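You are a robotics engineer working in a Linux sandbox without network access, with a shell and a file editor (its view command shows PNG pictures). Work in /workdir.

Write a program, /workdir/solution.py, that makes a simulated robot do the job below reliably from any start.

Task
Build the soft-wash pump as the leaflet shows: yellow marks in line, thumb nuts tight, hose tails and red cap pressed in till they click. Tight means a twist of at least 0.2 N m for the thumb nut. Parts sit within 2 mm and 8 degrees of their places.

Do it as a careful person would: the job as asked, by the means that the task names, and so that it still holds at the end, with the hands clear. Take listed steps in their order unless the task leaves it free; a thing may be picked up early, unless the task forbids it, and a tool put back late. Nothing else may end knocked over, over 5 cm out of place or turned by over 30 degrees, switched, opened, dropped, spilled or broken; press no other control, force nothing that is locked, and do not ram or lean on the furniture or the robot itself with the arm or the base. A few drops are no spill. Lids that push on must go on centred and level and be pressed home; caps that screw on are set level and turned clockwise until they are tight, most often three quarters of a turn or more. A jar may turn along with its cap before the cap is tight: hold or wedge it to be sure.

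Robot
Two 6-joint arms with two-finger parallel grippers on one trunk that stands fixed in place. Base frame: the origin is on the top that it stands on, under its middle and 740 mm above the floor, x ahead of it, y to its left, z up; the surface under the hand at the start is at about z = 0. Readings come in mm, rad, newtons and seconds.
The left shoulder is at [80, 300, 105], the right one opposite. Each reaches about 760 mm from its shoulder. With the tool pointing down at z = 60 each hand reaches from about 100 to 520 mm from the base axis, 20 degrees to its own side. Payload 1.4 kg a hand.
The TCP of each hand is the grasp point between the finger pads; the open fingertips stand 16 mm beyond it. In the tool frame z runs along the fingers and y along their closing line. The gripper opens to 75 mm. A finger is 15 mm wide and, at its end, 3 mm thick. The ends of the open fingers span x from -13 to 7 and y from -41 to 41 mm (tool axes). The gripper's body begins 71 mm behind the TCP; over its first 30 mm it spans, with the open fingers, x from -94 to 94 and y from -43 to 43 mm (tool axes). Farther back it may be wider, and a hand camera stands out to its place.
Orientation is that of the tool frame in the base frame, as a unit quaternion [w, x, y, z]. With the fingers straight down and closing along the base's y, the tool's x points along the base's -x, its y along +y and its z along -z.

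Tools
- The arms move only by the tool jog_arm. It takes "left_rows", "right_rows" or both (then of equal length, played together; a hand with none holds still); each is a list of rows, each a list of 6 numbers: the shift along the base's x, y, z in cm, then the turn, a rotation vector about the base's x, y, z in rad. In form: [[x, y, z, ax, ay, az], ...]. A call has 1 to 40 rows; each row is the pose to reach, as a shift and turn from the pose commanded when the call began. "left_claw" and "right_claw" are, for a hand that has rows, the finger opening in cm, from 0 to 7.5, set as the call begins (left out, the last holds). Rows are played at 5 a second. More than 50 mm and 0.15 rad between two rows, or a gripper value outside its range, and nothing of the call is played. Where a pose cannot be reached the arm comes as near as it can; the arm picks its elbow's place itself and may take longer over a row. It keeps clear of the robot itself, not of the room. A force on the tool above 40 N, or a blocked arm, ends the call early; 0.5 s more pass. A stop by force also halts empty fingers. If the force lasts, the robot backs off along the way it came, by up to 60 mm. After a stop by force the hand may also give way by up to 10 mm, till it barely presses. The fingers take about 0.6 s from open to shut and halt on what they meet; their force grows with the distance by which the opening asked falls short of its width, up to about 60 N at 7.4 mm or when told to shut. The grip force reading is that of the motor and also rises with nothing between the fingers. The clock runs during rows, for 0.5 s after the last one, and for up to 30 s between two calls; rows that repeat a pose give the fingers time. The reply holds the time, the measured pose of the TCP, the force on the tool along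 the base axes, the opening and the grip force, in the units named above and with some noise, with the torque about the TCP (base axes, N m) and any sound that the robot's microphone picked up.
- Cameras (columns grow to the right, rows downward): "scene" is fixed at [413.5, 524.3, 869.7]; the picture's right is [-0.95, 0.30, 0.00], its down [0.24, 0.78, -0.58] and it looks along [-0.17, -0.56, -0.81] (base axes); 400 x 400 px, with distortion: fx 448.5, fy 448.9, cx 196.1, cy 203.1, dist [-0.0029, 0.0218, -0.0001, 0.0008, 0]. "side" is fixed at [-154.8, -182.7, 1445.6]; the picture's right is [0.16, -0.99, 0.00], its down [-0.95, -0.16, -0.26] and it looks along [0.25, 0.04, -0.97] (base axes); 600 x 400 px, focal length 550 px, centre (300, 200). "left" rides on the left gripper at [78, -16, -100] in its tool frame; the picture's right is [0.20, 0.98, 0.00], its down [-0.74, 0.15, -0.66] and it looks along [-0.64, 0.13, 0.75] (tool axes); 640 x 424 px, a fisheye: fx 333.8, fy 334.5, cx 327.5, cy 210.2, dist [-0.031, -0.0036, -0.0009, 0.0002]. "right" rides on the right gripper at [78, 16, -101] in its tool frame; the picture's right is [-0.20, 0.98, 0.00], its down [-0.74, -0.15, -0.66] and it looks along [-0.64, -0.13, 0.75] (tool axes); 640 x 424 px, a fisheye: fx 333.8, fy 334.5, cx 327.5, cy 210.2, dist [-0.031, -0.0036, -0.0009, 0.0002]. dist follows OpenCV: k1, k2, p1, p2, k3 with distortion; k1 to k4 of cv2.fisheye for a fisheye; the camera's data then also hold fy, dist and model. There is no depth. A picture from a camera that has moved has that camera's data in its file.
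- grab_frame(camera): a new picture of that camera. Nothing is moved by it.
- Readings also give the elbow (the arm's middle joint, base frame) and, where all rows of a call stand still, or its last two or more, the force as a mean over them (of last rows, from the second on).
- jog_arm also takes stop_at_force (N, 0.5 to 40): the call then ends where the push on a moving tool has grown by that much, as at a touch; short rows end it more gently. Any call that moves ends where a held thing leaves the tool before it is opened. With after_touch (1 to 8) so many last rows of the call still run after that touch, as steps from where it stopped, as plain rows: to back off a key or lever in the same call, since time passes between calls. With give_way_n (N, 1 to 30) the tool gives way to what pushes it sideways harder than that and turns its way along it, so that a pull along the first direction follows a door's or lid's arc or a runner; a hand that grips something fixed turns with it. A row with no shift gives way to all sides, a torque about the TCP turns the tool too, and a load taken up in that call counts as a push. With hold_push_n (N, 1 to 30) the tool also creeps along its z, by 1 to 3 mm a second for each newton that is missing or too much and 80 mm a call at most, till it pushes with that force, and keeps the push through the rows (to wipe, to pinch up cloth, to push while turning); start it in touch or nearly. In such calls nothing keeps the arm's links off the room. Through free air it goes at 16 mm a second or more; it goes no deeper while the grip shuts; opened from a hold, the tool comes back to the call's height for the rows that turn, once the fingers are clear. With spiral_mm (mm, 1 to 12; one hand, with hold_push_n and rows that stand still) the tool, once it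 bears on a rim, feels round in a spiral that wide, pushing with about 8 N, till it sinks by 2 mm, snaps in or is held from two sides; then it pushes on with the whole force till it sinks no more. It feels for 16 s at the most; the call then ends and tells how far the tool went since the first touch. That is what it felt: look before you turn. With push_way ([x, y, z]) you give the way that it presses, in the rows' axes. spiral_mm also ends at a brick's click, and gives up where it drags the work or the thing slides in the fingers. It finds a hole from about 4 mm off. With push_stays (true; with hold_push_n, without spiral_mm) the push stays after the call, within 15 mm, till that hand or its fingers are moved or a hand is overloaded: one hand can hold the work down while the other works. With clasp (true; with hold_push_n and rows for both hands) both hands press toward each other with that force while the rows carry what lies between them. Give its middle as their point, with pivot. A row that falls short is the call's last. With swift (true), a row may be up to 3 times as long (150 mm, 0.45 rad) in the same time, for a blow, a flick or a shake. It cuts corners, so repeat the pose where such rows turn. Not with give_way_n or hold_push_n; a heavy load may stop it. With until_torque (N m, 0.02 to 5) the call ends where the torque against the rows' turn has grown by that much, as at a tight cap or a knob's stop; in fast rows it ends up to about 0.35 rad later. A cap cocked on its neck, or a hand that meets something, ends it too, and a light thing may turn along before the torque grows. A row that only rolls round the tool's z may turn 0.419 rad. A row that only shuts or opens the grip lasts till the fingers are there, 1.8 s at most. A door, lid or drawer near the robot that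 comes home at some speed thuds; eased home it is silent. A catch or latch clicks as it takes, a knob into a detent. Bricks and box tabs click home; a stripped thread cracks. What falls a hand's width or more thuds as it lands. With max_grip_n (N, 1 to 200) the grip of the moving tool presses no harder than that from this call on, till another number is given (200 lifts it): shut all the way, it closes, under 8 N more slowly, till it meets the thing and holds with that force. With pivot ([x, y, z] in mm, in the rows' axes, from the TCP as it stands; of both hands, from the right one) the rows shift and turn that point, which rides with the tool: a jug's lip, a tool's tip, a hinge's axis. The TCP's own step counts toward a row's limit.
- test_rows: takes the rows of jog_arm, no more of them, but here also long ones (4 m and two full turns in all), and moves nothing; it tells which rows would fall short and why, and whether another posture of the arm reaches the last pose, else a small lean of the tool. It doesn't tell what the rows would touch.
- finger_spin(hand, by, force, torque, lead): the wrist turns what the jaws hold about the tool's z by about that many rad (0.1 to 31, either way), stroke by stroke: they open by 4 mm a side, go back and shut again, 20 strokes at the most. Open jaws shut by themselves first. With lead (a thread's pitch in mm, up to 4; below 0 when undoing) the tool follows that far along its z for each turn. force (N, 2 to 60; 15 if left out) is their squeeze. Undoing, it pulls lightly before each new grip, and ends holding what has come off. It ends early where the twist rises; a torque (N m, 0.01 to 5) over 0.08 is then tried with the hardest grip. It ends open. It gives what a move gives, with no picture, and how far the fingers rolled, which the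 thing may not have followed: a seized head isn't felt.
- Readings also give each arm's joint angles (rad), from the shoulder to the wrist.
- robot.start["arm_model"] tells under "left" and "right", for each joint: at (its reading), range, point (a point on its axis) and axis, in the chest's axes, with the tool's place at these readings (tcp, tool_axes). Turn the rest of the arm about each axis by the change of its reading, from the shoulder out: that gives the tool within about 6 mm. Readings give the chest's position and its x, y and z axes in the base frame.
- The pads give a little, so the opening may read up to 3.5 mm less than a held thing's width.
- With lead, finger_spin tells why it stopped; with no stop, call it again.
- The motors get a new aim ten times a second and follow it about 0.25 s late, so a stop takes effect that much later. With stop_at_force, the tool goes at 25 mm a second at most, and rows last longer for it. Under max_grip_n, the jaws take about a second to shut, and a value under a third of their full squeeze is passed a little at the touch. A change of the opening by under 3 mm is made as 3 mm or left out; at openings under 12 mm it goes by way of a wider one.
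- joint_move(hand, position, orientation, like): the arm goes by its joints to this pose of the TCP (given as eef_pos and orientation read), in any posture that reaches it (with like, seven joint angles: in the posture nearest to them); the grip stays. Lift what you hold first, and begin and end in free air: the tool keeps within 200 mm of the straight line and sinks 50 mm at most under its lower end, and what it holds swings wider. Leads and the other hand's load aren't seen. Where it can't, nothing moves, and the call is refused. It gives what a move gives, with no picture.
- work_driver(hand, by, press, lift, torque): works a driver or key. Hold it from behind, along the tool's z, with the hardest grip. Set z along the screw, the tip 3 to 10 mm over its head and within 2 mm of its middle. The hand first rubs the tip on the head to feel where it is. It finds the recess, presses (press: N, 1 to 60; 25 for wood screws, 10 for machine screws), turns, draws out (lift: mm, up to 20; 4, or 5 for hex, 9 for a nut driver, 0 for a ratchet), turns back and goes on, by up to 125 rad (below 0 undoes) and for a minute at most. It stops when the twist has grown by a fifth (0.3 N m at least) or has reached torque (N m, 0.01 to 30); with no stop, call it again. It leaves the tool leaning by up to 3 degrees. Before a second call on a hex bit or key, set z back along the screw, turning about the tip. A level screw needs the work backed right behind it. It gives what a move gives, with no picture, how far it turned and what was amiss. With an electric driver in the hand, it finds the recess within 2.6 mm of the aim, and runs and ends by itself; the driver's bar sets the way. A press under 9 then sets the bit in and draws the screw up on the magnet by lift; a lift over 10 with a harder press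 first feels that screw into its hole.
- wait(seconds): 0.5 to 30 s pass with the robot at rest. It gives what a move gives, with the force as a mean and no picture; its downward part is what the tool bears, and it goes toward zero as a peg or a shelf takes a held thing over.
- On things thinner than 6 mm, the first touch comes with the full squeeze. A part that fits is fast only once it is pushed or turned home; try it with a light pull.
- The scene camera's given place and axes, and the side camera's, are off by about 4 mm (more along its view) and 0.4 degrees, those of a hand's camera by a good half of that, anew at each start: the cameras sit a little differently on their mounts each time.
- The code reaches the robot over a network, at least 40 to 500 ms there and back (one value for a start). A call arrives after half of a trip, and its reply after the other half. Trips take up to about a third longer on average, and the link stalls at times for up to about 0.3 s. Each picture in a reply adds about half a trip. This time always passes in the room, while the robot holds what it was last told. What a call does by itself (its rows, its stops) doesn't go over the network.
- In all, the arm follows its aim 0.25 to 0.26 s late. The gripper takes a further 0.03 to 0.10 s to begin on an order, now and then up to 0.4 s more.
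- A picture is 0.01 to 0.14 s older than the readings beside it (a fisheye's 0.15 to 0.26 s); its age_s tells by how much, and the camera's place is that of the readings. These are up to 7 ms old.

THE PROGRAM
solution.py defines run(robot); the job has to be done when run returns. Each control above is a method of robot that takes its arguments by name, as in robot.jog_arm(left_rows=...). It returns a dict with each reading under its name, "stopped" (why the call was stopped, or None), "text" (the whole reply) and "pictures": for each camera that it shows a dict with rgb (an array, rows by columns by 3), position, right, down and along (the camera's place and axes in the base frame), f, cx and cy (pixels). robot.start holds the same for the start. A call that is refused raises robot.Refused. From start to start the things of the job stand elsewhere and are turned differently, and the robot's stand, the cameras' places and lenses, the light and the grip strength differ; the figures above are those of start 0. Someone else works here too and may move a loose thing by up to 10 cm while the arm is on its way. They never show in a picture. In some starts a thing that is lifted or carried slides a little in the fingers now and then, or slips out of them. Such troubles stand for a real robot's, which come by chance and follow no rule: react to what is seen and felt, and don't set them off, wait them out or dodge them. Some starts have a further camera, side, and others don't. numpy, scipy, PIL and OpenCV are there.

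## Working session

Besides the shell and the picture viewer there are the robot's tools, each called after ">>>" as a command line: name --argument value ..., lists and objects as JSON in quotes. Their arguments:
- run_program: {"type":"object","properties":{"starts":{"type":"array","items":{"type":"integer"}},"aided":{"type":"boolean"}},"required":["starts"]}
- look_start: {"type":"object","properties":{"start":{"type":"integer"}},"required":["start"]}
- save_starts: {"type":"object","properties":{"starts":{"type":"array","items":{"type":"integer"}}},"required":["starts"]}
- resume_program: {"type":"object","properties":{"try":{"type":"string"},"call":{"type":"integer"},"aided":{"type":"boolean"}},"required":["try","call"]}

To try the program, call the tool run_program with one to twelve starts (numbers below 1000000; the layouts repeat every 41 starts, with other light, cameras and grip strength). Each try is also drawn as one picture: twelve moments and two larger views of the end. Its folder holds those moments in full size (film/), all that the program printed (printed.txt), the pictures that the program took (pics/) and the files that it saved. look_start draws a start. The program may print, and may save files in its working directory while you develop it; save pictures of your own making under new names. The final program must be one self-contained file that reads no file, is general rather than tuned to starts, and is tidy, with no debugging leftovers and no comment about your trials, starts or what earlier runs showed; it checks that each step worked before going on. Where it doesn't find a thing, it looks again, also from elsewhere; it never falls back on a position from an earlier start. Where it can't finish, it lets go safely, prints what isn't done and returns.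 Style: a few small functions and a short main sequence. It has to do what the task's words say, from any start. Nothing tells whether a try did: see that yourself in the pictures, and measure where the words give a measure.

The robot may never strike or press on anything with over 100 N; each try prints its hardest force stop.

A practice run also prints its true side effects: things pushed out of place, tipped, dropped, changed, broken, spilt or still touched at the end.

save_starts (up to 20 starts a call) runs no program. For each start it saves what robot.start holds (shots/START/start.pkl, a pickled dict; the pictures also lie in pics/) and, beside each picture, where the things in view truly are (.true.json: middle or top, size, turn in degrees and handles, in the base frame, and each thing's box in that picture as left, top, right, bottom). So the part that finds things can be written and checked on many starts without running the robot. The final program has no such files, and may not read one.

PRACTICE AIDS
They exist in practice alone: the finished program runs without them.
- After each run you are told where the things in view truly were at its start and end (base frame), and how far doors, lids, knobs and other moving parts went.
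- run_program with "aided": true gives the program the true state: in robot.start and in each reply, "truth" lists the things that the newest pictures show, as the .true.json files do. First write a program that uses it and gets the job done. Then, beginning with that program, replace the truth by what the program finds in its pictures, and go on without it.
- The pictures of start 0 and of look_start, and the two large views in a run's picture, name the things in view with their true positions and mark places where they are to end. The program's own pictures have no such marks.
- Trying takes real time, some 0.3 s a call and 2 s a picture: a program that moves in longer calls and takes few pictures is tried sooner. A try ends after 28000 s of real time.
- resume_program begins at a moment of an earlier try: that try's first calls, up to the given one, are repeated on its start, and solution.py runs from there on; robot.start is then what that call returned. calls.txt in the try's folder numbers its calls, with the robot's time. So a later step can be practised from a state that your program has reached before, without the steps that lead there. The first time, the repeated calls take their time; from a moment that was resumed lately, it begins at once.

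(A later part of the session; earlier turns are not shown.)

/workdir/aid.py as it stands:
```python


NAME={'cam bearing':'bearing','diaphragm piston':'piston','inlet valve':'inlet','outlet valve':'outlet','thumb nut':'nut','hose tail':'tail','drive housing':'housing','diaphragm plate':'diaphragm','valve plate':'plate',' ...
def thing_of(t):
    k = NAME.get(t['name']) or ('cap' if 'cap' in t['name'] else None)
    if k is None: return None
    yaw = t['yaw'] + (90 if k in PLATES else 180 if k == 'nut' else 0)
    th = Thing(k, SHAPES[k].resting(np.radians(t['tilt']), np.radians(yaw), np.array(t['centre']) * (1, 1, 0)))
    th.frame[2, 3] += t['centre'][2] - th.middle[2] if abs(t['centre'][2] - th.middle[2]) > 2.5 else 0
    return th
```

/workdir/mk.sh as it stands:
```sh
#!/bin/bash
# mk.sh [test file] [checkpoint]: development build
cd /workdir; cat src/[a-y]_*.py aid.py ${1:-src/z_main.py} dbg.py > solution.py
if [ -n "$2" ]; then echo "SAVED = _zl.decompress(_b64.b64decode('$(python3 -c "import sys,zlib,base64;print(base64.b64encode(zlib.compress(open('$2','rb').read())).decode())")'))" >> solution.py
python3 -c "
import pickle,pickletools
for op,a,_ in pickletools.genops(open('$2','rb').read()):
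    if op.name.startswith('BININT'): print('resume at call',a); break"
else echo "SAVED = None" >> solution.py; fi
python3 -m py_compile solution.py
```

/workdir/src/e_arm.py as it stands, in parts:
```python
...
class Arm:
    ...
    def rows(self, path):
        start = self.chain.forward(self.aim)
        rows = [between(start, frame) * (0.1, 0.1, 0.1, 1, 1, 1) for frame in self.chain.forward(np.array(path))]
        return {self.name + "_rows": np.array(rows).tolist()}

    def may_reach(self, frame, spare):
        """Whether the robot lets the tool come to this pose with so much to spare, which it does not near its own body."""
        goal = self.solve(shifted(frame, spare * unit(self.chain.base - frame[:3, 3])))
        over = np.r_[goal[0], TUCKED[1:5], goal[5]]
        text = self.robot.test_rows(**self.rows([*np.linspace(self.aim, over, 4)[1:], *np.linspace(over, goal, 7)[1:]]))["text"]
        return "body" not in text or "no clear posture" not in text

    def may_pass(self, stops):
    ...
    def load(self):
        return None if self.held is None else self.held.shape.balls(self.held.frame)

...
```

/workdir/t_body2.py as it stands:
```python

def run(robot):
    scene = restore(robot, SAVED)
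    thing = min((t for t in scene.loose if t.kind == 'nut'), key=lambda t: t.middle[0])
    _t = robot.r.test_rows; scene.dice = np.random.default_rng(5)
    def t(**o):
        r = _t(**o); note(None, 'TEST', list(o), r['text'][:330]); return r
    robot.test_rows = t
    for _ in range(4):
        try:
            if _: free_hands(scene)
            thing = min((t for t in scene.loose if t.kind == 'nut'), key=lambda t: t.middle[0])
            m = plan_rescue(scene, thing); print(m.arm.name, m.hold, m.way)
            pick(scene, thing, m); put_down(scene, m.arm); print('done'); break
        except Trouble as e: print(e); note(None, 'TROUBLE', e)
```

>>> resume_program --try "045_start328" --call 620

```text
start 328: the program ran to its end; ended at 1280 s after 139 calls; force stops 0; side effects: none; picture: runs/052_start328/film.png
truly, at the start (base frame, mm): cam bearing middle [169.0, -188.0, 6.0], turned 81.0 degrees; drive housing middle [132.0, -71.0, 10.0], turned -18.0 degrees; diaphragm plate middle [184.0, 131.0, 8.0], turned -32.0 degrees; diaphragm piston middle [439.0, -160.0, 8.0], turned -177.0 degrees; inlet valve middle [90.0, -172.0, 8.0], turned -23.0 degrees; diaphragm piston middle [249.0, -56.0, 8.0], turned -21.0 degrees; inlet valve middle [205.0, -330.0, 8.0], turned 149.0 degrees; diaphragm piston middle [297.0, -492.0, 8.0], turned 52.0 degrees; inlet valve middle [218.0, -169.0, 8.0], turned 17.0 degrees; valve plate middle [419.0, 39.0, 15.0], turned -80.0 degrees; outlet valve middle [290.0, 22.0, 8.0], turned 2.0 degrees; pump cover middle [357.0, 222.0, 22.0], turned 23.0 degrees; thumb nut middle [385.0, -214.0, 13.0], turned -133.0 degrees; thumb nut middle [114.0, -223.0, 13.0], turned 93.0 degrees; thumb nut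 middle [303.0, -468.0, 13.0], turned -104.0 degrees; hose tail middle [530.0, -379.0, 8.0], turned 0.0 degrees
truly, at the end (base frame, mm): drive housing middle [354.0, -115.0, 112.0], turned -90.0 degrees; diaphragm plate middle [354.0, -115.0, 130.0], turned -90.0 degrees; valve plate middle [355.0, -116.0, 141.0], turned -90.0 degrees; pump cover middle [355.0, -115.0, 168.0], turned -90.0 degrees; thumb nut middle [385.0, -214.0, 13.0], turned -133.0 degrees; thumb nut middle [114.0, -223.0, 13.0], turned 93.0 degrees; thumb nut middle [303.0, -468.0, 13.0], turned -104.0 degrees; hose tail middle [530.0, -379.0, 8.0], turned 0.0 degrees; hose tail middle [189.0, -391.0, 8.0], turned 30.0 degrees; pressure cap middle [225.0, -268.0, 12.0], turned 15.0 degrees; pump motor middle [355.0, -115.0, 90.0], turned -90.0 degrees
right Hold(low=np.float64(12.0), high=np.float64(20.0), width=np.float64(32.0), aside=0) [0.  0.2 1. ]
the right arm found no free way
Traceback (most recent call last):
  File "solution.py", line 2335, in run
    _run(_Proxy(robot))
    ~~~~^^^^^^^^^^^^^^^
  File "solution.py", line 2264, in run
    if _: free_hands(scene)
          ^^^^^^^^^^
NameError: name 'free_hands' is not defined
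```

```bash
cd /workdir; cut -c1-200 runs/052_start328/notes.txt | grep -v "guesses\|locate"| head -50
```

```text
c620 RESCUE [[-11.8  24.6   8.5]
 [-12.6 -12.1  -5.9]] [[ 550    0    0]
 [1046 1476 1313]] 0
c623 TEST ['right_rows'] right hand would fall short: row 9 (row 9: the arm would meet the robot's body; short by 19.0 mm and 0.052 rad; no clear posture reaches the last pose from here)
c626 TEST ['left_rows'] left hand would fall short: row 9 (row 9: the arm would meet the robot's body; short by 14.0 mm and 0.017 rad; no clear posture reaches the last pose from here; it does with th
c628 TEST ['right_rows'] right hand would fall short: row 9 (row 9: the arm would meet the robot's body; short by 18.0 mm and 0.035 rad; no clear posture reaches the last pose from here)
c630 TEST ['right_rows'] right hand would fall short: row 9 (row 9: the arm would meet the robot's body; short by 49.0 mm and 0.122 rad; no clear posture reaches the last pose from here)
c632 TEST ['right_rows'] right hand would fall short: row 3, 9 (row 3: joint 4 at its end (1 is at the shoulder); short by 189.0 mm and 4.468 rad; no clear posture reaches the last pose from here)
c632 TEST ['right_rows'] right hand would fall short: row 3, 9 (row 3: joint 4 at its end (1 is at the shoulder); short by 188.0 mm and 4.468 rad; no clear posture reaches the last pose from here; it 
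c633   ! right hand out of reach, approached as far as the arm can: row 32 (row 32: the arm would meet the robot's body; short by 8.0 mm and 0.0 rad)
c633 TEST ['right_rows'] right hand would fall short: row 35, 36, 37, 38, 39, 40 (row 35: the arm would meet the robot's body; short by 3.0 mm and 0.0 rad; no clear posture reaches the last pose from 
c633 TEST ['right_rows'] right hand would fall short: row 40 (row 40: the arm would meet the robot's body; short by 12.0 mm and 0.0 rad; no clear posture reaches the last pose from here; it does with 
c633 TEST ['right_rows'] right hand would fall short: row 39, 40 (row 39: the arm would meet the robot's body; short by 7.0 mm and 0.0 rad; no clear posture reaches the last pose from here; it does wi
c633 TEST ['right_rows'] right hand would fall short: row 40 (row 40: the arm would meet the robot's body; short by 13.0 mm and 0.0 rad; no clear posture reaches the last pose from here; it does with 
c633 TEST ['right_rows'] right hand would fall short: row 40 (row 40: the arm would meet the robot's body; short by 13.0 mm and 0.0 rad; no clear posture reaches the last pose from here; it does with 
c633 TEST ['right_rows'] right hand would fall short: row 39, 40 (row 39: the arm would meet the robot's body; short by 3.0 mm and 0.0 rad; no clear posture reaches the last pose from here; it does wi
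c633 TEST ['right_rows'] right hand would fall short: row 40 (row 40: the arm would meet the robot's body; short by 13.0 mm and 0.0 rad; no clear posture reaches the last pose from here; it does with 
c633 TEST ['right_rows'] right hand would fall short: row 40 (row 40: the arm would meet the robot's body; short by 13.0 mm and 0.0 rad; no clear posture reaches the last pose from here; it does with 
c633 TEST ['right_rows'] right hand would fall short: row 39, 40 (row 39: the arm would meet the robot's body; short by 3.0 mm and 0.0 rad; no clear posture reaches the last pose from here; it does wi
c633 TEST ['right_rows'] right hand would fall short: row 40 (row 40: the arm would meet the robot's body; short by 13.0 mm and 0.0 rad; no clear posture reaches the last pose from here; it does with 
c633 TEST ['right_rows'] right hand would fall short: row 40 (row 40: the arm would meet the robot's body; short by 12.0 mm and 0.0 rad; no clear posture reaches the last pose from here; it does with 
c633 TEST ['right_rows'] right hand would fall short: row 40 (row 40: the arm would meet the robot's body; short by 13.0 mm and 0.0 rad; no clear posture reaches the last pose from here; it does with 
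c633 TEST ['right_rows'] right hand would fall short: row 40 (row 40: the arm would meet the robot's body; short by 13.0 mm and 0.0 rad; no clear posture reaches the last pose from here; it does with 
c633 TEST ['right_rows'] right hand would fall short: row 40 (row 40: the arm would meet the robot's body; short by 13.0 mm and 0.0 rad; no clear posture reaches the last pose from here; it does with 
c633 TEST ['right_rows'] right hand would fall short: row 40 (row 40: the arm would meet the robot's body; short by 13.0 mm and 0.0 rad; no clear posture reaches the last pose from here; it does with 
c633 TEST ['right_rows'] right hand would fall short: row 40 (row 40: the arm would meet the robot's body; short by 13.0 mm and 0.0 rad; no clear posture reaches the last pose from here; it does with 
c633 TEST ['right_rows'] right hand would fall short: row 40 (row 40: the arm would meet the robot's body; short by 13.0 mm and 0.0 rad; no clear posture reaches the last pose from here; it does with 
c633 TEST ['right_rows'] right hand would fall short: row 40 (row 40: the arm would meet the robot's body; short by 12.0 mm and 0.0 rad; no clear posture reaches the last pose from here; it does with 
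c633 TEST ['right_rows'] right hand would fall short: row 40 (row 40: the arm would meet the robot's body; short by 12.0 mm and 0.0 rad; no clear posture reaches the last pose from here; it does with 
c633 TEST ['right_rows'] right hand would fall short: row 40 (row 40: the arm would meet the robot's body; short by 12.0 mm and 0.0 rad; no clear posture reaches the last pose from here; it does with 
c633 TEST ['right_rows'] right hand would fall short: row 40 (row 40: the arm would meet the robot's body; short by 12.0 mm and 0.0 rad; no clear posture reaches the last pose from here; it does with 
c633 TEST ['right_rows'] right hand would fall short: row 40 (row 40: the arm would meet the robot's body; short by 12.0 mm and 0.0 rad; no clear posture reaches the last pose from here; it does with 
c633 TEST ['right_rows'] right hand would fall short: row 40 (row 40: the arm would meet the robot's body; short by 17.0 mm and 0.0 rad; no clear posture reaches the last pose from here; it does with 
c633 TEST ['right_rows'] right hand would fall short: row 40 (row 40: the arm would meet the robot's body; short by 13.0 mm and 0.0 rad; no clear posture reaches the last pose from here; it does with 
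c633 TEST ['right_rows'] right hand would fall short: row 40 (row 40: the arm would meet the robot's body; short by 17.0 mm and 0.0 rad; no clear posture reaches the last pose from here; it does with 
c633 TEST ['right_rows'] right hand would fall short: row 40 (row 40: the arm would meet the robot's body; short by 13.0 mm and 0.0 rad; no clear posture reaches the last pose from here; it does with 
c633 TEST ['right_rows'] right hand would fall short: row 40 (row 40: the arm would meet the robot's body; short by 17.0 mm and 0.0 rad; no clear posture reaches the last pose from here; it does with 
c633 TEST ['right_rows'] right hand would fall short: row 40 (row 40: the arm would meet the robot's body; short by 14.0 mm and 0.0 rad; no clear posture reaches the last pose from here; it does with 
c633 TEST ['right_rows'] right hand would fall short: row 40 (row 40: the arm would meet the robot's body; short by 15.0 mm and 0.0 rad; no clear posture reaches the last pose from here; it does with 
c633 TEST ['right_rows'] right hand would fall short: row 40 (row 40: the arm would meet the robot's body; short by 16.0 mm and 0.0 rad; no clear posture reaches the last pose from here; it does with 
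c633 TEST ['right_rows'] right hand would fall short: row 40 (row 40: the arm would meet the robot's body; short by 17.0 mm and 0.0 rad; no clear posture reaches the last pose from here; it does with 
c633 TEST ['right_rows'] right hand would fall short: row 40 (row 40: the arm would meet the robot's body; short by 16.0 mm and 0.0 rad; no clear posture reaches the last pose from here; it does with 
c633 TEST ['right_rows'] right hand would fall short: row 40 (row 40: the arm would meet the robot's body; short by 14.0 mm and 0.0 rad; no clear posture reaches the last pose from here; it does with 
c633 TEST ['right_rows'] right hand would fall short: row 40 (row 40: the arm would meet the robot's body; short by 14.0 mm and 0.0 rad; no clear posture reaches the last pose from here; it does with 
c633 TEST ['right_rows'] right hand would fall short: row 40 (row 40: the arm would meet the robot's body; short by 14.0 mm and 0.0 rad; no clear posture reaches the last pose from here; it does with 
c633 TEST ['right_rows'] right hand would fall short: row 40 (row 40: the arm would meet the robot's body; short by 14.0 mm and 0.0 rad; no clear posture reaches the last pose from here; it does with 
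c633 TEST ['right_rows'] right hand would fall short: row 40 (row 40: the arm would meet the robot's body; short by 15.0 mm and 0.0 rad; no clear posture reaches the last pose from here; it does with 
c633 TEST ['right_rows'] right hand would fall short: row 40 (row 40: the arm would meet the robot's body; short by 14.0 mm and 0.0 rad; no clear posture reaches the last pose from here; it does with 
c633 TEST ['right_rows'] right hand would fall short: row 40 (row 40: the arm would meet the robot's body; short by 12.0 mm and 0.0 rad; no clear posture reaches the last pose from here; it does with 
c633 TEST ['right_rows'] right hand would fall short: row 40 (row 40: the arm would meet the robot's body; short by 16.0 mm and 0.0 rad; no clear posture reaches the last pose from here; it does with 
```

```bash
cd /workdir; python3 - <<'E'
import pickle,glob,re,collections
C=collections.Counter(); ex={}
for f in glob.glob('runs/04[68]*/*.pkl'):
    if 'log' in f or 'cp_' in f: continue
    D=pickle.load(open(f,'rb'))
    for d in D:
        t=d[-1] if isinstance(d[-1],str) else next(x for x in d if isinstance(x,str) and ' ' in x)
        k=re.sub(r'\[.*?\]','[]',t); k=re.sub(r'row [\d, ]+\(','row L (',k); k=re.sub(r'[\d.]+','N',k).replace('left','H').replace('right','H'); C[k]+=1; ex[k]=t
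for k,n in C.most_common(12): print(n,ex[k][:330])
print(max((len(re.findall(r'\d+,',t)),t[:250]) for t in ex.values()))
E
grep -h TEST runs/052_start328/notes.txt | awk '{print length($0)" "$0}' | sort -n | tail -1 | cut -c1-300
```

```text
911 every row is in reach
277 right hand would fall short: row 20, 21, 22, 23, 24, 25, 26 (row 20: the arm would meet the robot's body; short by 6.0 mm and 0.017 rad; no clear posture reaches the last pose from here)
159 right hand would fall short: row 20, 21, 22, 23, 24, 25, 26 (row 20: the arm would meet the robot's body; short by 6.0 mm and 0.017 rad; no clear posture reaches the last pose from here; it does with the tool turned by [-0.314, -0.401, 0.105] rad about the base axes)
117 right hand would fall short: row 4 (row 4: joint 6 at its end (1 is at the shoulder); short by 83.0 mm and 2.723 rad; another posture of the arm reaches the last pose)
49 right hand would fall short: row 21, 22, 25 (row 21: the arm would meet the robot's body; short by 20.0 mm and 0.0 rad; another posture of the arm reaches the last pose)
12 right hand would fall short: row 4 (row 4: joint 4, 6 at its end (1 is at the shoulder); short by 105.0 mm and 2.932 rad; another posture of the arm reaches the last pose)
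9 right hand would fall short: row 16, 20, 21, 22, 23, 24, 25, 26 (row 16: joint 4 at its end (1 is at the shoulder); short by 15.0 mm and 3.508 rad; no clear posture reaches the last pose from here)
6 right hand would fall short: row 4 (row 4: joint 6 at its end (1 is at the shoulder); short by 28.0 mm and 2.059 rad; no clear posture reaches the last pose from here; it does with the tool turned by [-0.035, 0.489, -0.192] rad about the base axes)
1 left hand would fall short: row 4 (row 4: the arm would meet the other arm; short by 9.0 mm and 0.017 rad; no clear posture reaches the last pose from here; it does with the tool turned by [-0.157, 0.087, -0.175] rad about the base axes)
(8, "right hand would fall short: row 20, 21, 22, 23, 24, 25, 26 (row 20: the arm would meet the robot's body; short by 6.0 mm and 0.017 rad; no clear posture reaches the last pose from here; it does with the tool turned by [-0.314, -0.401, 0.105] rad abo")
355 c633 TEST ['right_rows'] right hand would fall short: row 5, 6, 7, 8, 9, 10, 11, 12, 13, 14, 15, 16, 17, 18, 19, 20, 21, 22, 23, 24, 25, 26, 27, 28, 29, 30, 31, 32, 33, 34, 35, 36, 37, 38, 39, 40 (row 5: the arm would meet the robot's body; short by 4.0 mm and 0.0 rad; no clear posture reaches t
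```

```bash
cd /workdir; python3 - <<'E'
def sub(f,a,b):
    s=open(f).read(); assert s.count(a)==1,(f,a); open(f,'w').write(s.replace(a,b))
sub('src/e_arm.py','''        text = self.robot.test_rows(**self.rows([*np.linspace(self.aim, over, 4)[1:], *np.linspace(over, goal, 7)[1:]]))["text"]
        return "body" not in text or "no clear posture" not in text
''','''        path = np.r_[np.linspace(self.aim, over, 21)[1:], np.linspace(over, goal, 21)[1:]]
        text = self.robot.test_rows(**self.rows(path))["text"]
        last_falls_short = f" {len(path)} (row" in text
        return not (last_falls_short and "body" in text)
''')
E
sed -i "s/            if _: free_hands(scene)/            for a in scene.arms if _ else []: a.sweep(lifted(scene, a, a.aim))/; s/r\['text'\]\[:330\]/r['text'][23:130]/" t_body2.py; ./mk.sh t_body2.py runs/045_start328/cp_12.pkl
```

```text
resume at call 620
```

>>> resume_program --try "045_start328" --call 620

```text
start 328: the program ran to its end; ended at 1372 s after 180 calls; force stops 0; side effects: none; picture: runs/053_start328/film.png
truly, at the start (base frame, mm): cam bearing middle [169.0, -188.0, 6.0], turned 81.0 degrees; drive housing middle [132.0, -71.0, 10.0], turned -18.0 degrees; diaphragm plate middle [184.0, 131.0, 8.0], turned -32.0 degrees; diaphragm piston middle [439.0, -160.0, 8.0], turned -177.0 degrees; inlet valve middle [90.0, -172.0, 8.0], turned -23.0 degrees; diaphragm piston middle [249.0, -56.0, 8.0], turned -21.0 degrees; inlet valve middle [205.0, -330.0, 8.0], turned 149.0 degrees; diaphragm piston middle [297.0, -492.0, 8.0], turned 52.0 degrees; inlet valve middle [218.0, -169.0, 8.0], turned 17.0 degrees; valve plate middle [419.0, 39.0, 15.0], turned -80.0 degrees; outlet valve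 middle [290.0, 22.0, 8.0], turned 2.0 degrees; pump cover middle [357.0, 222.0, 22.0], turned 23.0 degrees; thumb nut middle [385.0, -214.0, 13.0], turned -133.0 degrees; thumb nut middle [114.0, -223.0, 13.0], turned 93.0 degrees; thumb nut middle [303.0, -468.0, 13.0], turned -104.0 degrees; hose tail middle [530.0, -379.0, 8.0], turned 0.0 degrees
truly, at the end (base frame, mm): drive housing middle [354.0, -115.0, 112.0], turned -90.0 degrees; diaphragm plate middle [354.0, -115.0, 130.0], turned -90.0 degrees; valve plate middle [355.0, -116.0, 141.0], turned -90.0 degrees; pump cover middle [355.0, -115.0, 168.0], turned -90.0 degrees; thumb nut middle [385.0, -214.0, 13.0], turned -133.0 degrees; thumb nut middle [226.0, 6.0, 11.0], turned -113.0 degrees; thumb nut middle [303.0, -468.0, 13.0], turned -104.0 degrees; hose tail middle [530.0, -379.0, 8.0], turned 0.0 degrees; hose tail middle [189.0, -391.0, 8.0], turned 30.0 degrees; pressure cap middle [225.0, -268.0, 12.0], turned 15.0 degrees; pump motor middle [355.0, -115.0, 90.0], turned -90.0 degrees; pump leaflet middle [604.0, -107.0, 133.0], turned -94.0 degrees
right Hold(low=np.float64(12.0), high=np.float64(20.0), width=np.float64(32.0), aside=0) [0.  0.2 1. ]
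the right arm found no free way
right Hold(low=np.float64(12.0), high=np.float64(20.0), width=np.float64(32.0), aside=0) [ 0.5 -0.   0.9]
the nut was missed
right Hold(low=np.float64(12.0), high=np.float64(20.0), width=np.float64(32.0), aside=0) [0.1 0.1 1. ]
done
```

```bash
cd /workdir; cut -c1-150 runs/053_start328/notes.txt | grep -v "guesses\|locate"| uniq | head -32
```

```text
c620 RESCUE [[-11.8  24.6   8.5]
 [-12.6 -12.1  -5.9]] [[ 550    0    0]
 [1046 1476 1313]] 0
c623 TEST ['right_rows'] hort: row 40 (row 40: the arm would meet the robot's body; short by 16.0 mm and 0.052 rad; no clear posture
c626 TEST ['left_rows'] ort: row 40 (row 40: the arm would meet the robot's body; short by 11.0 mm and 0.017 rad; no clear posture 
c628 TEST ['right_rows'] hort: row 40 (row 40: the arm would meet the robot's body; short by 18.0 mm and 0.035 rad; no clear posture
c630 TEST ['right_rows'] hort: row 38, 39, 40 (row 38: the arm would meet the robot's body; short by 10.0 mm and 0.017 rad; no clear
c632 TEST ['right_rows'] hort: row 20, 38, 39, 40 (row 20: joint 4 at its end (1 is at the shoulder); short by 29.0 mm and 4.939 rad
c632 TEST ['right_rows'] hort: row 20, 40 (row 20: joint 4 at its end (1 is at the shoulder); short by 29.0 mm and 4.939 rad; no cle
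c633   ! right hand out of reach, approached as far as the arm can: row 32 (row 32: the arm would meet the robot's body; short by 8.0 mm and 0.0 rad)
c633 TEST ['right_rows'] hort: row 36, 37, 38, 39, 40 (row 36: the arm would meet the robot's body; short by 4.0 mm and 0.0 rad; no 
c633 TEST ['right_rows'] hort: row 40 (row 40: the arm would meet the robot's body; short by 12.0 mm and 0.0 rad; no clear posture r
c633 TEST ['right_rows'] hort: row 39, 40 (row 39: the arm would meet the robot's body; short by 7.0 mm and 0.0 rad; no clear postur
c633 TEST ['right_rows'] hort: row 40 (row 40: the arm would meet the robot's body; short by 12.0 mm and 0.0 rad; no clear posture r
c633 TEST ['right_rows'] hort: row 39, 40 (row 39: the arm would meet the robot's body; short by 3.0 mm and 0.0 rad; no clear postur
c633 TEST ['right_rows'] hort: row 40 (row 40: the arm would meet the robot's body; short by 11.0 mm and 0.0 rad; no clear posture r
c633 TEST ['right_rows'] hort: row 40 (row 40: the arm would meet the robot's body; short by 12.0 mm and 0.0 rad; no clear posture r
c633 TEST ['right_rows'] hort: row 40 (row 40: the arm would meet the robot's body; short by 11.0 mm and 0.0 rad; no clear posture r
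c633 TEST ['right_rows'] hort: row 40 (row 40: the arm would meet the robot's body; short by 12.0 mm and 0.0 rad; no clear posture r
c633 TEST ['right_rows'] hort: row 40 (row 40: the arm would meet the robot's body; short by 11.0 mm and 0.0 rad; no clear posture r
c633 TEST ['right_rows'] hort: row 40 (row 40: the arm would meet the robot's body; short by 12.0 mm and 0.0 rad; no clear posture r
c633 TEST ['right_rows'] hort: row 40 (row 40: the arm would meet the robot's body; short by 16.0 mm and 0.0 rad; no clear posture r
c633 TEST ['right_rows'] hort: row 40 (row 40: the arm would meet the robot's body; short by 13.0 mm and 0.0 rad; no clear posture r
c633 TEST ['right_rows'] hort: row 40 (row 40: the arm would meet the robot's body; short by 17.0 mm and 0.0 rad; no clear posture r
c633 TEST ['right_rows'] hort: row 40 (row 40: the arm would meet the robot's body; short by 12.0 mm and 0.0 rad; no clear posture r
c633 TEST ['right_rows'] hort: row 40 (row 40: the arm would meet the robot's body; short by 17.0 mm and 0.0 rad; no clear posture r
c633 TEST ['right_rows'] hort: row 40 (row 40: the arm would meet the robot's body; short by 13.0 mm and 0.0 rad; no clear posture r
c633 TEST ['right_rows'] hort: row 40 (row 40: the arm would meet the robot's body; short by 16.0 mm and 0.0 rad; no clear posture r
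c633 TEST ['right_rows'] hort: row 40 (row 40: the arm would meet the robot's body; short by 17.0 mm and 0.0 rad; no clear posture r
c633 TEST ['right_rows'] hort: row 40 (row 40: the arm would meet the robot's body; short by 16.0 mm and 0.0 rad; no clear posture r
c633 TEST ['right_rows'] hort: row 40 (row 40: the arm would meet the robot's body; short by 13.0 mm and 0.0 rad; no clear posture r
c633 TEST ['right_rows'] hort: row 40 (row 40: the arm would meet the robot's body; short by 14.0 mm and 0.0 rad; no clear posture r
```

```bash
cd /workdir; grep -v "guesses\|locate\|TEST" runs/053_start328/notes.txt | cut -c1-150 | awk '/found no free/{f=1} f' | head -24; python3 - <<'E'
def sub(f,a,b):
    s=open(f).read(); assert s.count(a)==1,(f,a); open(f,'w').write(s.replace(a,b))
sub('src/e_arm.py','''        text = self.robot.test_rows(**self.rows(path))["text"]
        last_falls_short = f" {len(path)} (row" in text
        return not (last_falls_short and "body" in text)
''','''        short_rows = self.robot.test_rows(**self.rows(path))["text"].partition("(")[0].split()
        return str(len(path)) not in short_rows
''')
E
sed -i "s/default_rng(5)/default_rng(6)/" t_body2.py; ./mk.sh t_body2.py runs/045_start328/cp_12.pkl
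```

```text
c633 TROUBLE the right arm found no free way
c635 RESCUE [[-11.7  29.5  10.1]
 [-11.8 -12.  -11.3]] [[ 492    0    0]
 [1160 1207  307]] 5
c641 #0 INSPECT nut nut [2.9 0.9 2.3] 0.20 0.76 0.89
c645   ! right hand out of reach, approached as far as the arm can: row 4 (row 4: the arm would meet the robot's body; short by 6.0 mm and 0.0 rad)
c646 gap 46.00 32.00 0.10 6.10
c648 TROUBLE the nut was missed
c650 RESCUE [[-12.2  14.1  -1.5]
 [-12.2  -9.4 -14. ]] [[ 798    0  248]
 [1083 1125  933]] 6
c655 #3 INSPECT nut nut [-1.4 -1.  -1.6] 0.89 0.79 0.87
c659 miss [ 0.6  0.3 -0.1  0.3 -0.  -0.3] [ 0.2 -1.1  0.5]
c661 gentle 0.20
c662 gap 31.50 32.00 56.20 1.02
c664 #6 held [ 1.7  1.8  1.1 -0.5 -0.   1.4] sh 0.41/93 sh 0.71/102
c664 best tool 0.04
resume at call 620
```

>>> resume_program --try "045_start328" --call 620

```text
start 328: the program ran to its end; ended at 1304 s after 41 calls; force stops 0; side effects: none; picture: runs/054_start328/film.png
truly, at the start (base frame, mm): cam bearing middle [169.0, -188.0, 6.0], turned 81.0 degrees; drive housing middle [132.0, -71.0, 10.0], turned -18.0 degrees; diaphragm plate middle [184.0, 131.0, 8.0], turned -32.0 degrees; diaphragm piston middle [439.0, -160.0, 8.0], turned -177.0 degrees; inlet valve middle [90.0, -172.0, 8.0], turned -23.0 degrees; diaphragm piston middle [249.0, -56.0, 8.0], turned -21.0 degrees; inlet valve middle [205.0, -330.0, 8.0], turned 149.0 degrees; diaphragm piston middle [297.0, -492.0, 8.0], turned 52.0 degrees; inlet valve middle [218.0, -169.0, 8.0], turned 17.0 degrees; valve plate middle [419.0, 39.0, 15.0], turned -80.0 degrees; outlet valve middle [290.0, 22.0, 8.0], turned 2.0 degrees; pump cover middle [357.0, 222.0, 22.0], turned 23.0 degrees; thumb nut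 middle [385.0, -214.0, 13.0], turned -133.0 degrees; thumb nut middle [114.0, -223.0, 13.0], turned 93.0 degrees; thumb nut middle [303.0, -468.0, 13.0], turned -104.0 degrees; hose tail middle [530.0, -379.0, 8.0], turned 0.0 degrees
truly, at the end (base frame, mm): drive housing middle [354.0, -115.0, 112.0], turned -90.0 degrees; diaphragm plate middle [354.0, -115.0, 130.0], turned -90.0 degrees; valve plate middle [355.0, -116.0, 141.0], turned -90.0 degrees; pump cover middle [355.0, -115.0, 168.0], turned -90.0 degrees; thumb nut middle [385.0, -214.0, 13.0], turned -133.0 degrees; thumb nut middle [230.0, 10.0, 13.0], turned -90.0 degrees; thumb nut middle [303.0, -468.0, 13.0], turned -104.0 degrees; hose tail middle [530.0, -379.0, 8.0], turned 0.0 degrees; hose tail middle [189.0, -391.0, 8.0], turned 30.0 degrees; pressure cap middle [225.0, -268.0, 12.0], turned 15.0 degrees; pump motor middle [355.0, -115.0, 90.0], turned -90.0 degrees; pump leaflet middle [604.0, -107.0, 133.0], turned -94.0 degrees
right Hold(low=np.float64(12.0), high=np.float64(20.0), width=np.float64(32.0), aside=0) [ 0.3 -0.   1. ]
done
```

```bash
cd /workdir; cut -c1-150 runs/054_start328/notes.txt | grep -v "guesses\|locate"| uniq | head -24
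```

```text
c620 RESCUE [[-12.   23.9  14.2]
 [-12.5 -12.1  -5.8]] [[ 676    0    0]
 [ 881 1274  575]] 0
c623 TEST ['right_rows'] hort: row 40 (row 40: the arm would meet the robot's body; short by 15.0 mm and 0.052 rad; no clear posture
c626 TEST ['left_rows'] ort: row 40 (row 40: the arm would meet the robot's body; short by 11.0 mm and 0.017 rad; no clear posture 
c628 TEST ['right_rows'] hort: row 40 (row 40: the arm would meet the robot's body; short by 20.0 mm and 0.035 rad; no clear posture
c630 TEST ['right_rows'] hort: row 40 (row 40: the arm would meet the robot's body; short by 14.0 mm and 0.035 rad; no clear posture
c632 TEST ['right_rows'] hort: row 38, 39, 40 (row 38: the arm would meet the robot's body; short by 17.0 mm and 0.035 rad; no clear
c634 TEST ['right_rows'] 
c637 #0 INSPECT nut nut [1.8 0.6 2.1] 0.54 0.71 0.89
c641 miss [-0.2  0.2 -1.6 -0.1 -0.1  0. ] [0.5 0.6 0.5]
c643 miss [ 0.2  0.2  0.5 -0.2  0.2 -0.3] [ 1.1 -0.7 -0.3]
c645 gentle -0.30
c646 gap 31.50 32.00 58.70 0.58
c648 #3 held [-1.5  0.3 -1.   1.  -0.  -1.4] sh 0.40/96 sh 0.55/98
c648 best tool 0.11
```

```bash
cd /workdir; ./mk.sh; awk 'length>128{print FILENAME": "FNR}' src/*.py; cp -r src /tmp/src_055; cat brief.py | head -30
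```

```text
src/j_identify.py: 150
src/l_grasps.py: 173
src/m_handling.py: 27
src/n_seating.py: 51
src/n_seating.py: 95
import sys,glob,re
for d in sorted(glob.glob(f'/workdir/runs/{sys.argv[1]}*')):
    print('==',d.split('/')[-1]); out=''
    for l in open(d+'/notes.txt'):
        w=l.split(); v=re.search(r'\[(.*?)\]',l); v=v.group(1).split() if v else []
        if 'PLAN' in l: print(out); out=re.sub(r'\s+',' ',l.strip()).replace('PLAN ','')+' |'
        elif ' peck ' in l: out+=' p(%s)'%','.join(v[:3])
        elif 'OFFSET' in l: out+=' O(%s)'%','.join(v[:3]) if float(v[2])<15 else ''
        elif ' touch ' in l: out+=' T(%s)'%','.join(v[:3])
        elif ' gap ' in l: out+=' gap'+w[2]
        elif '!' in l and 'stops so far' not in l or 'Trouble' in l or 'Error' in l: out+=' '+l.strip()[:90]
    print(out)
```

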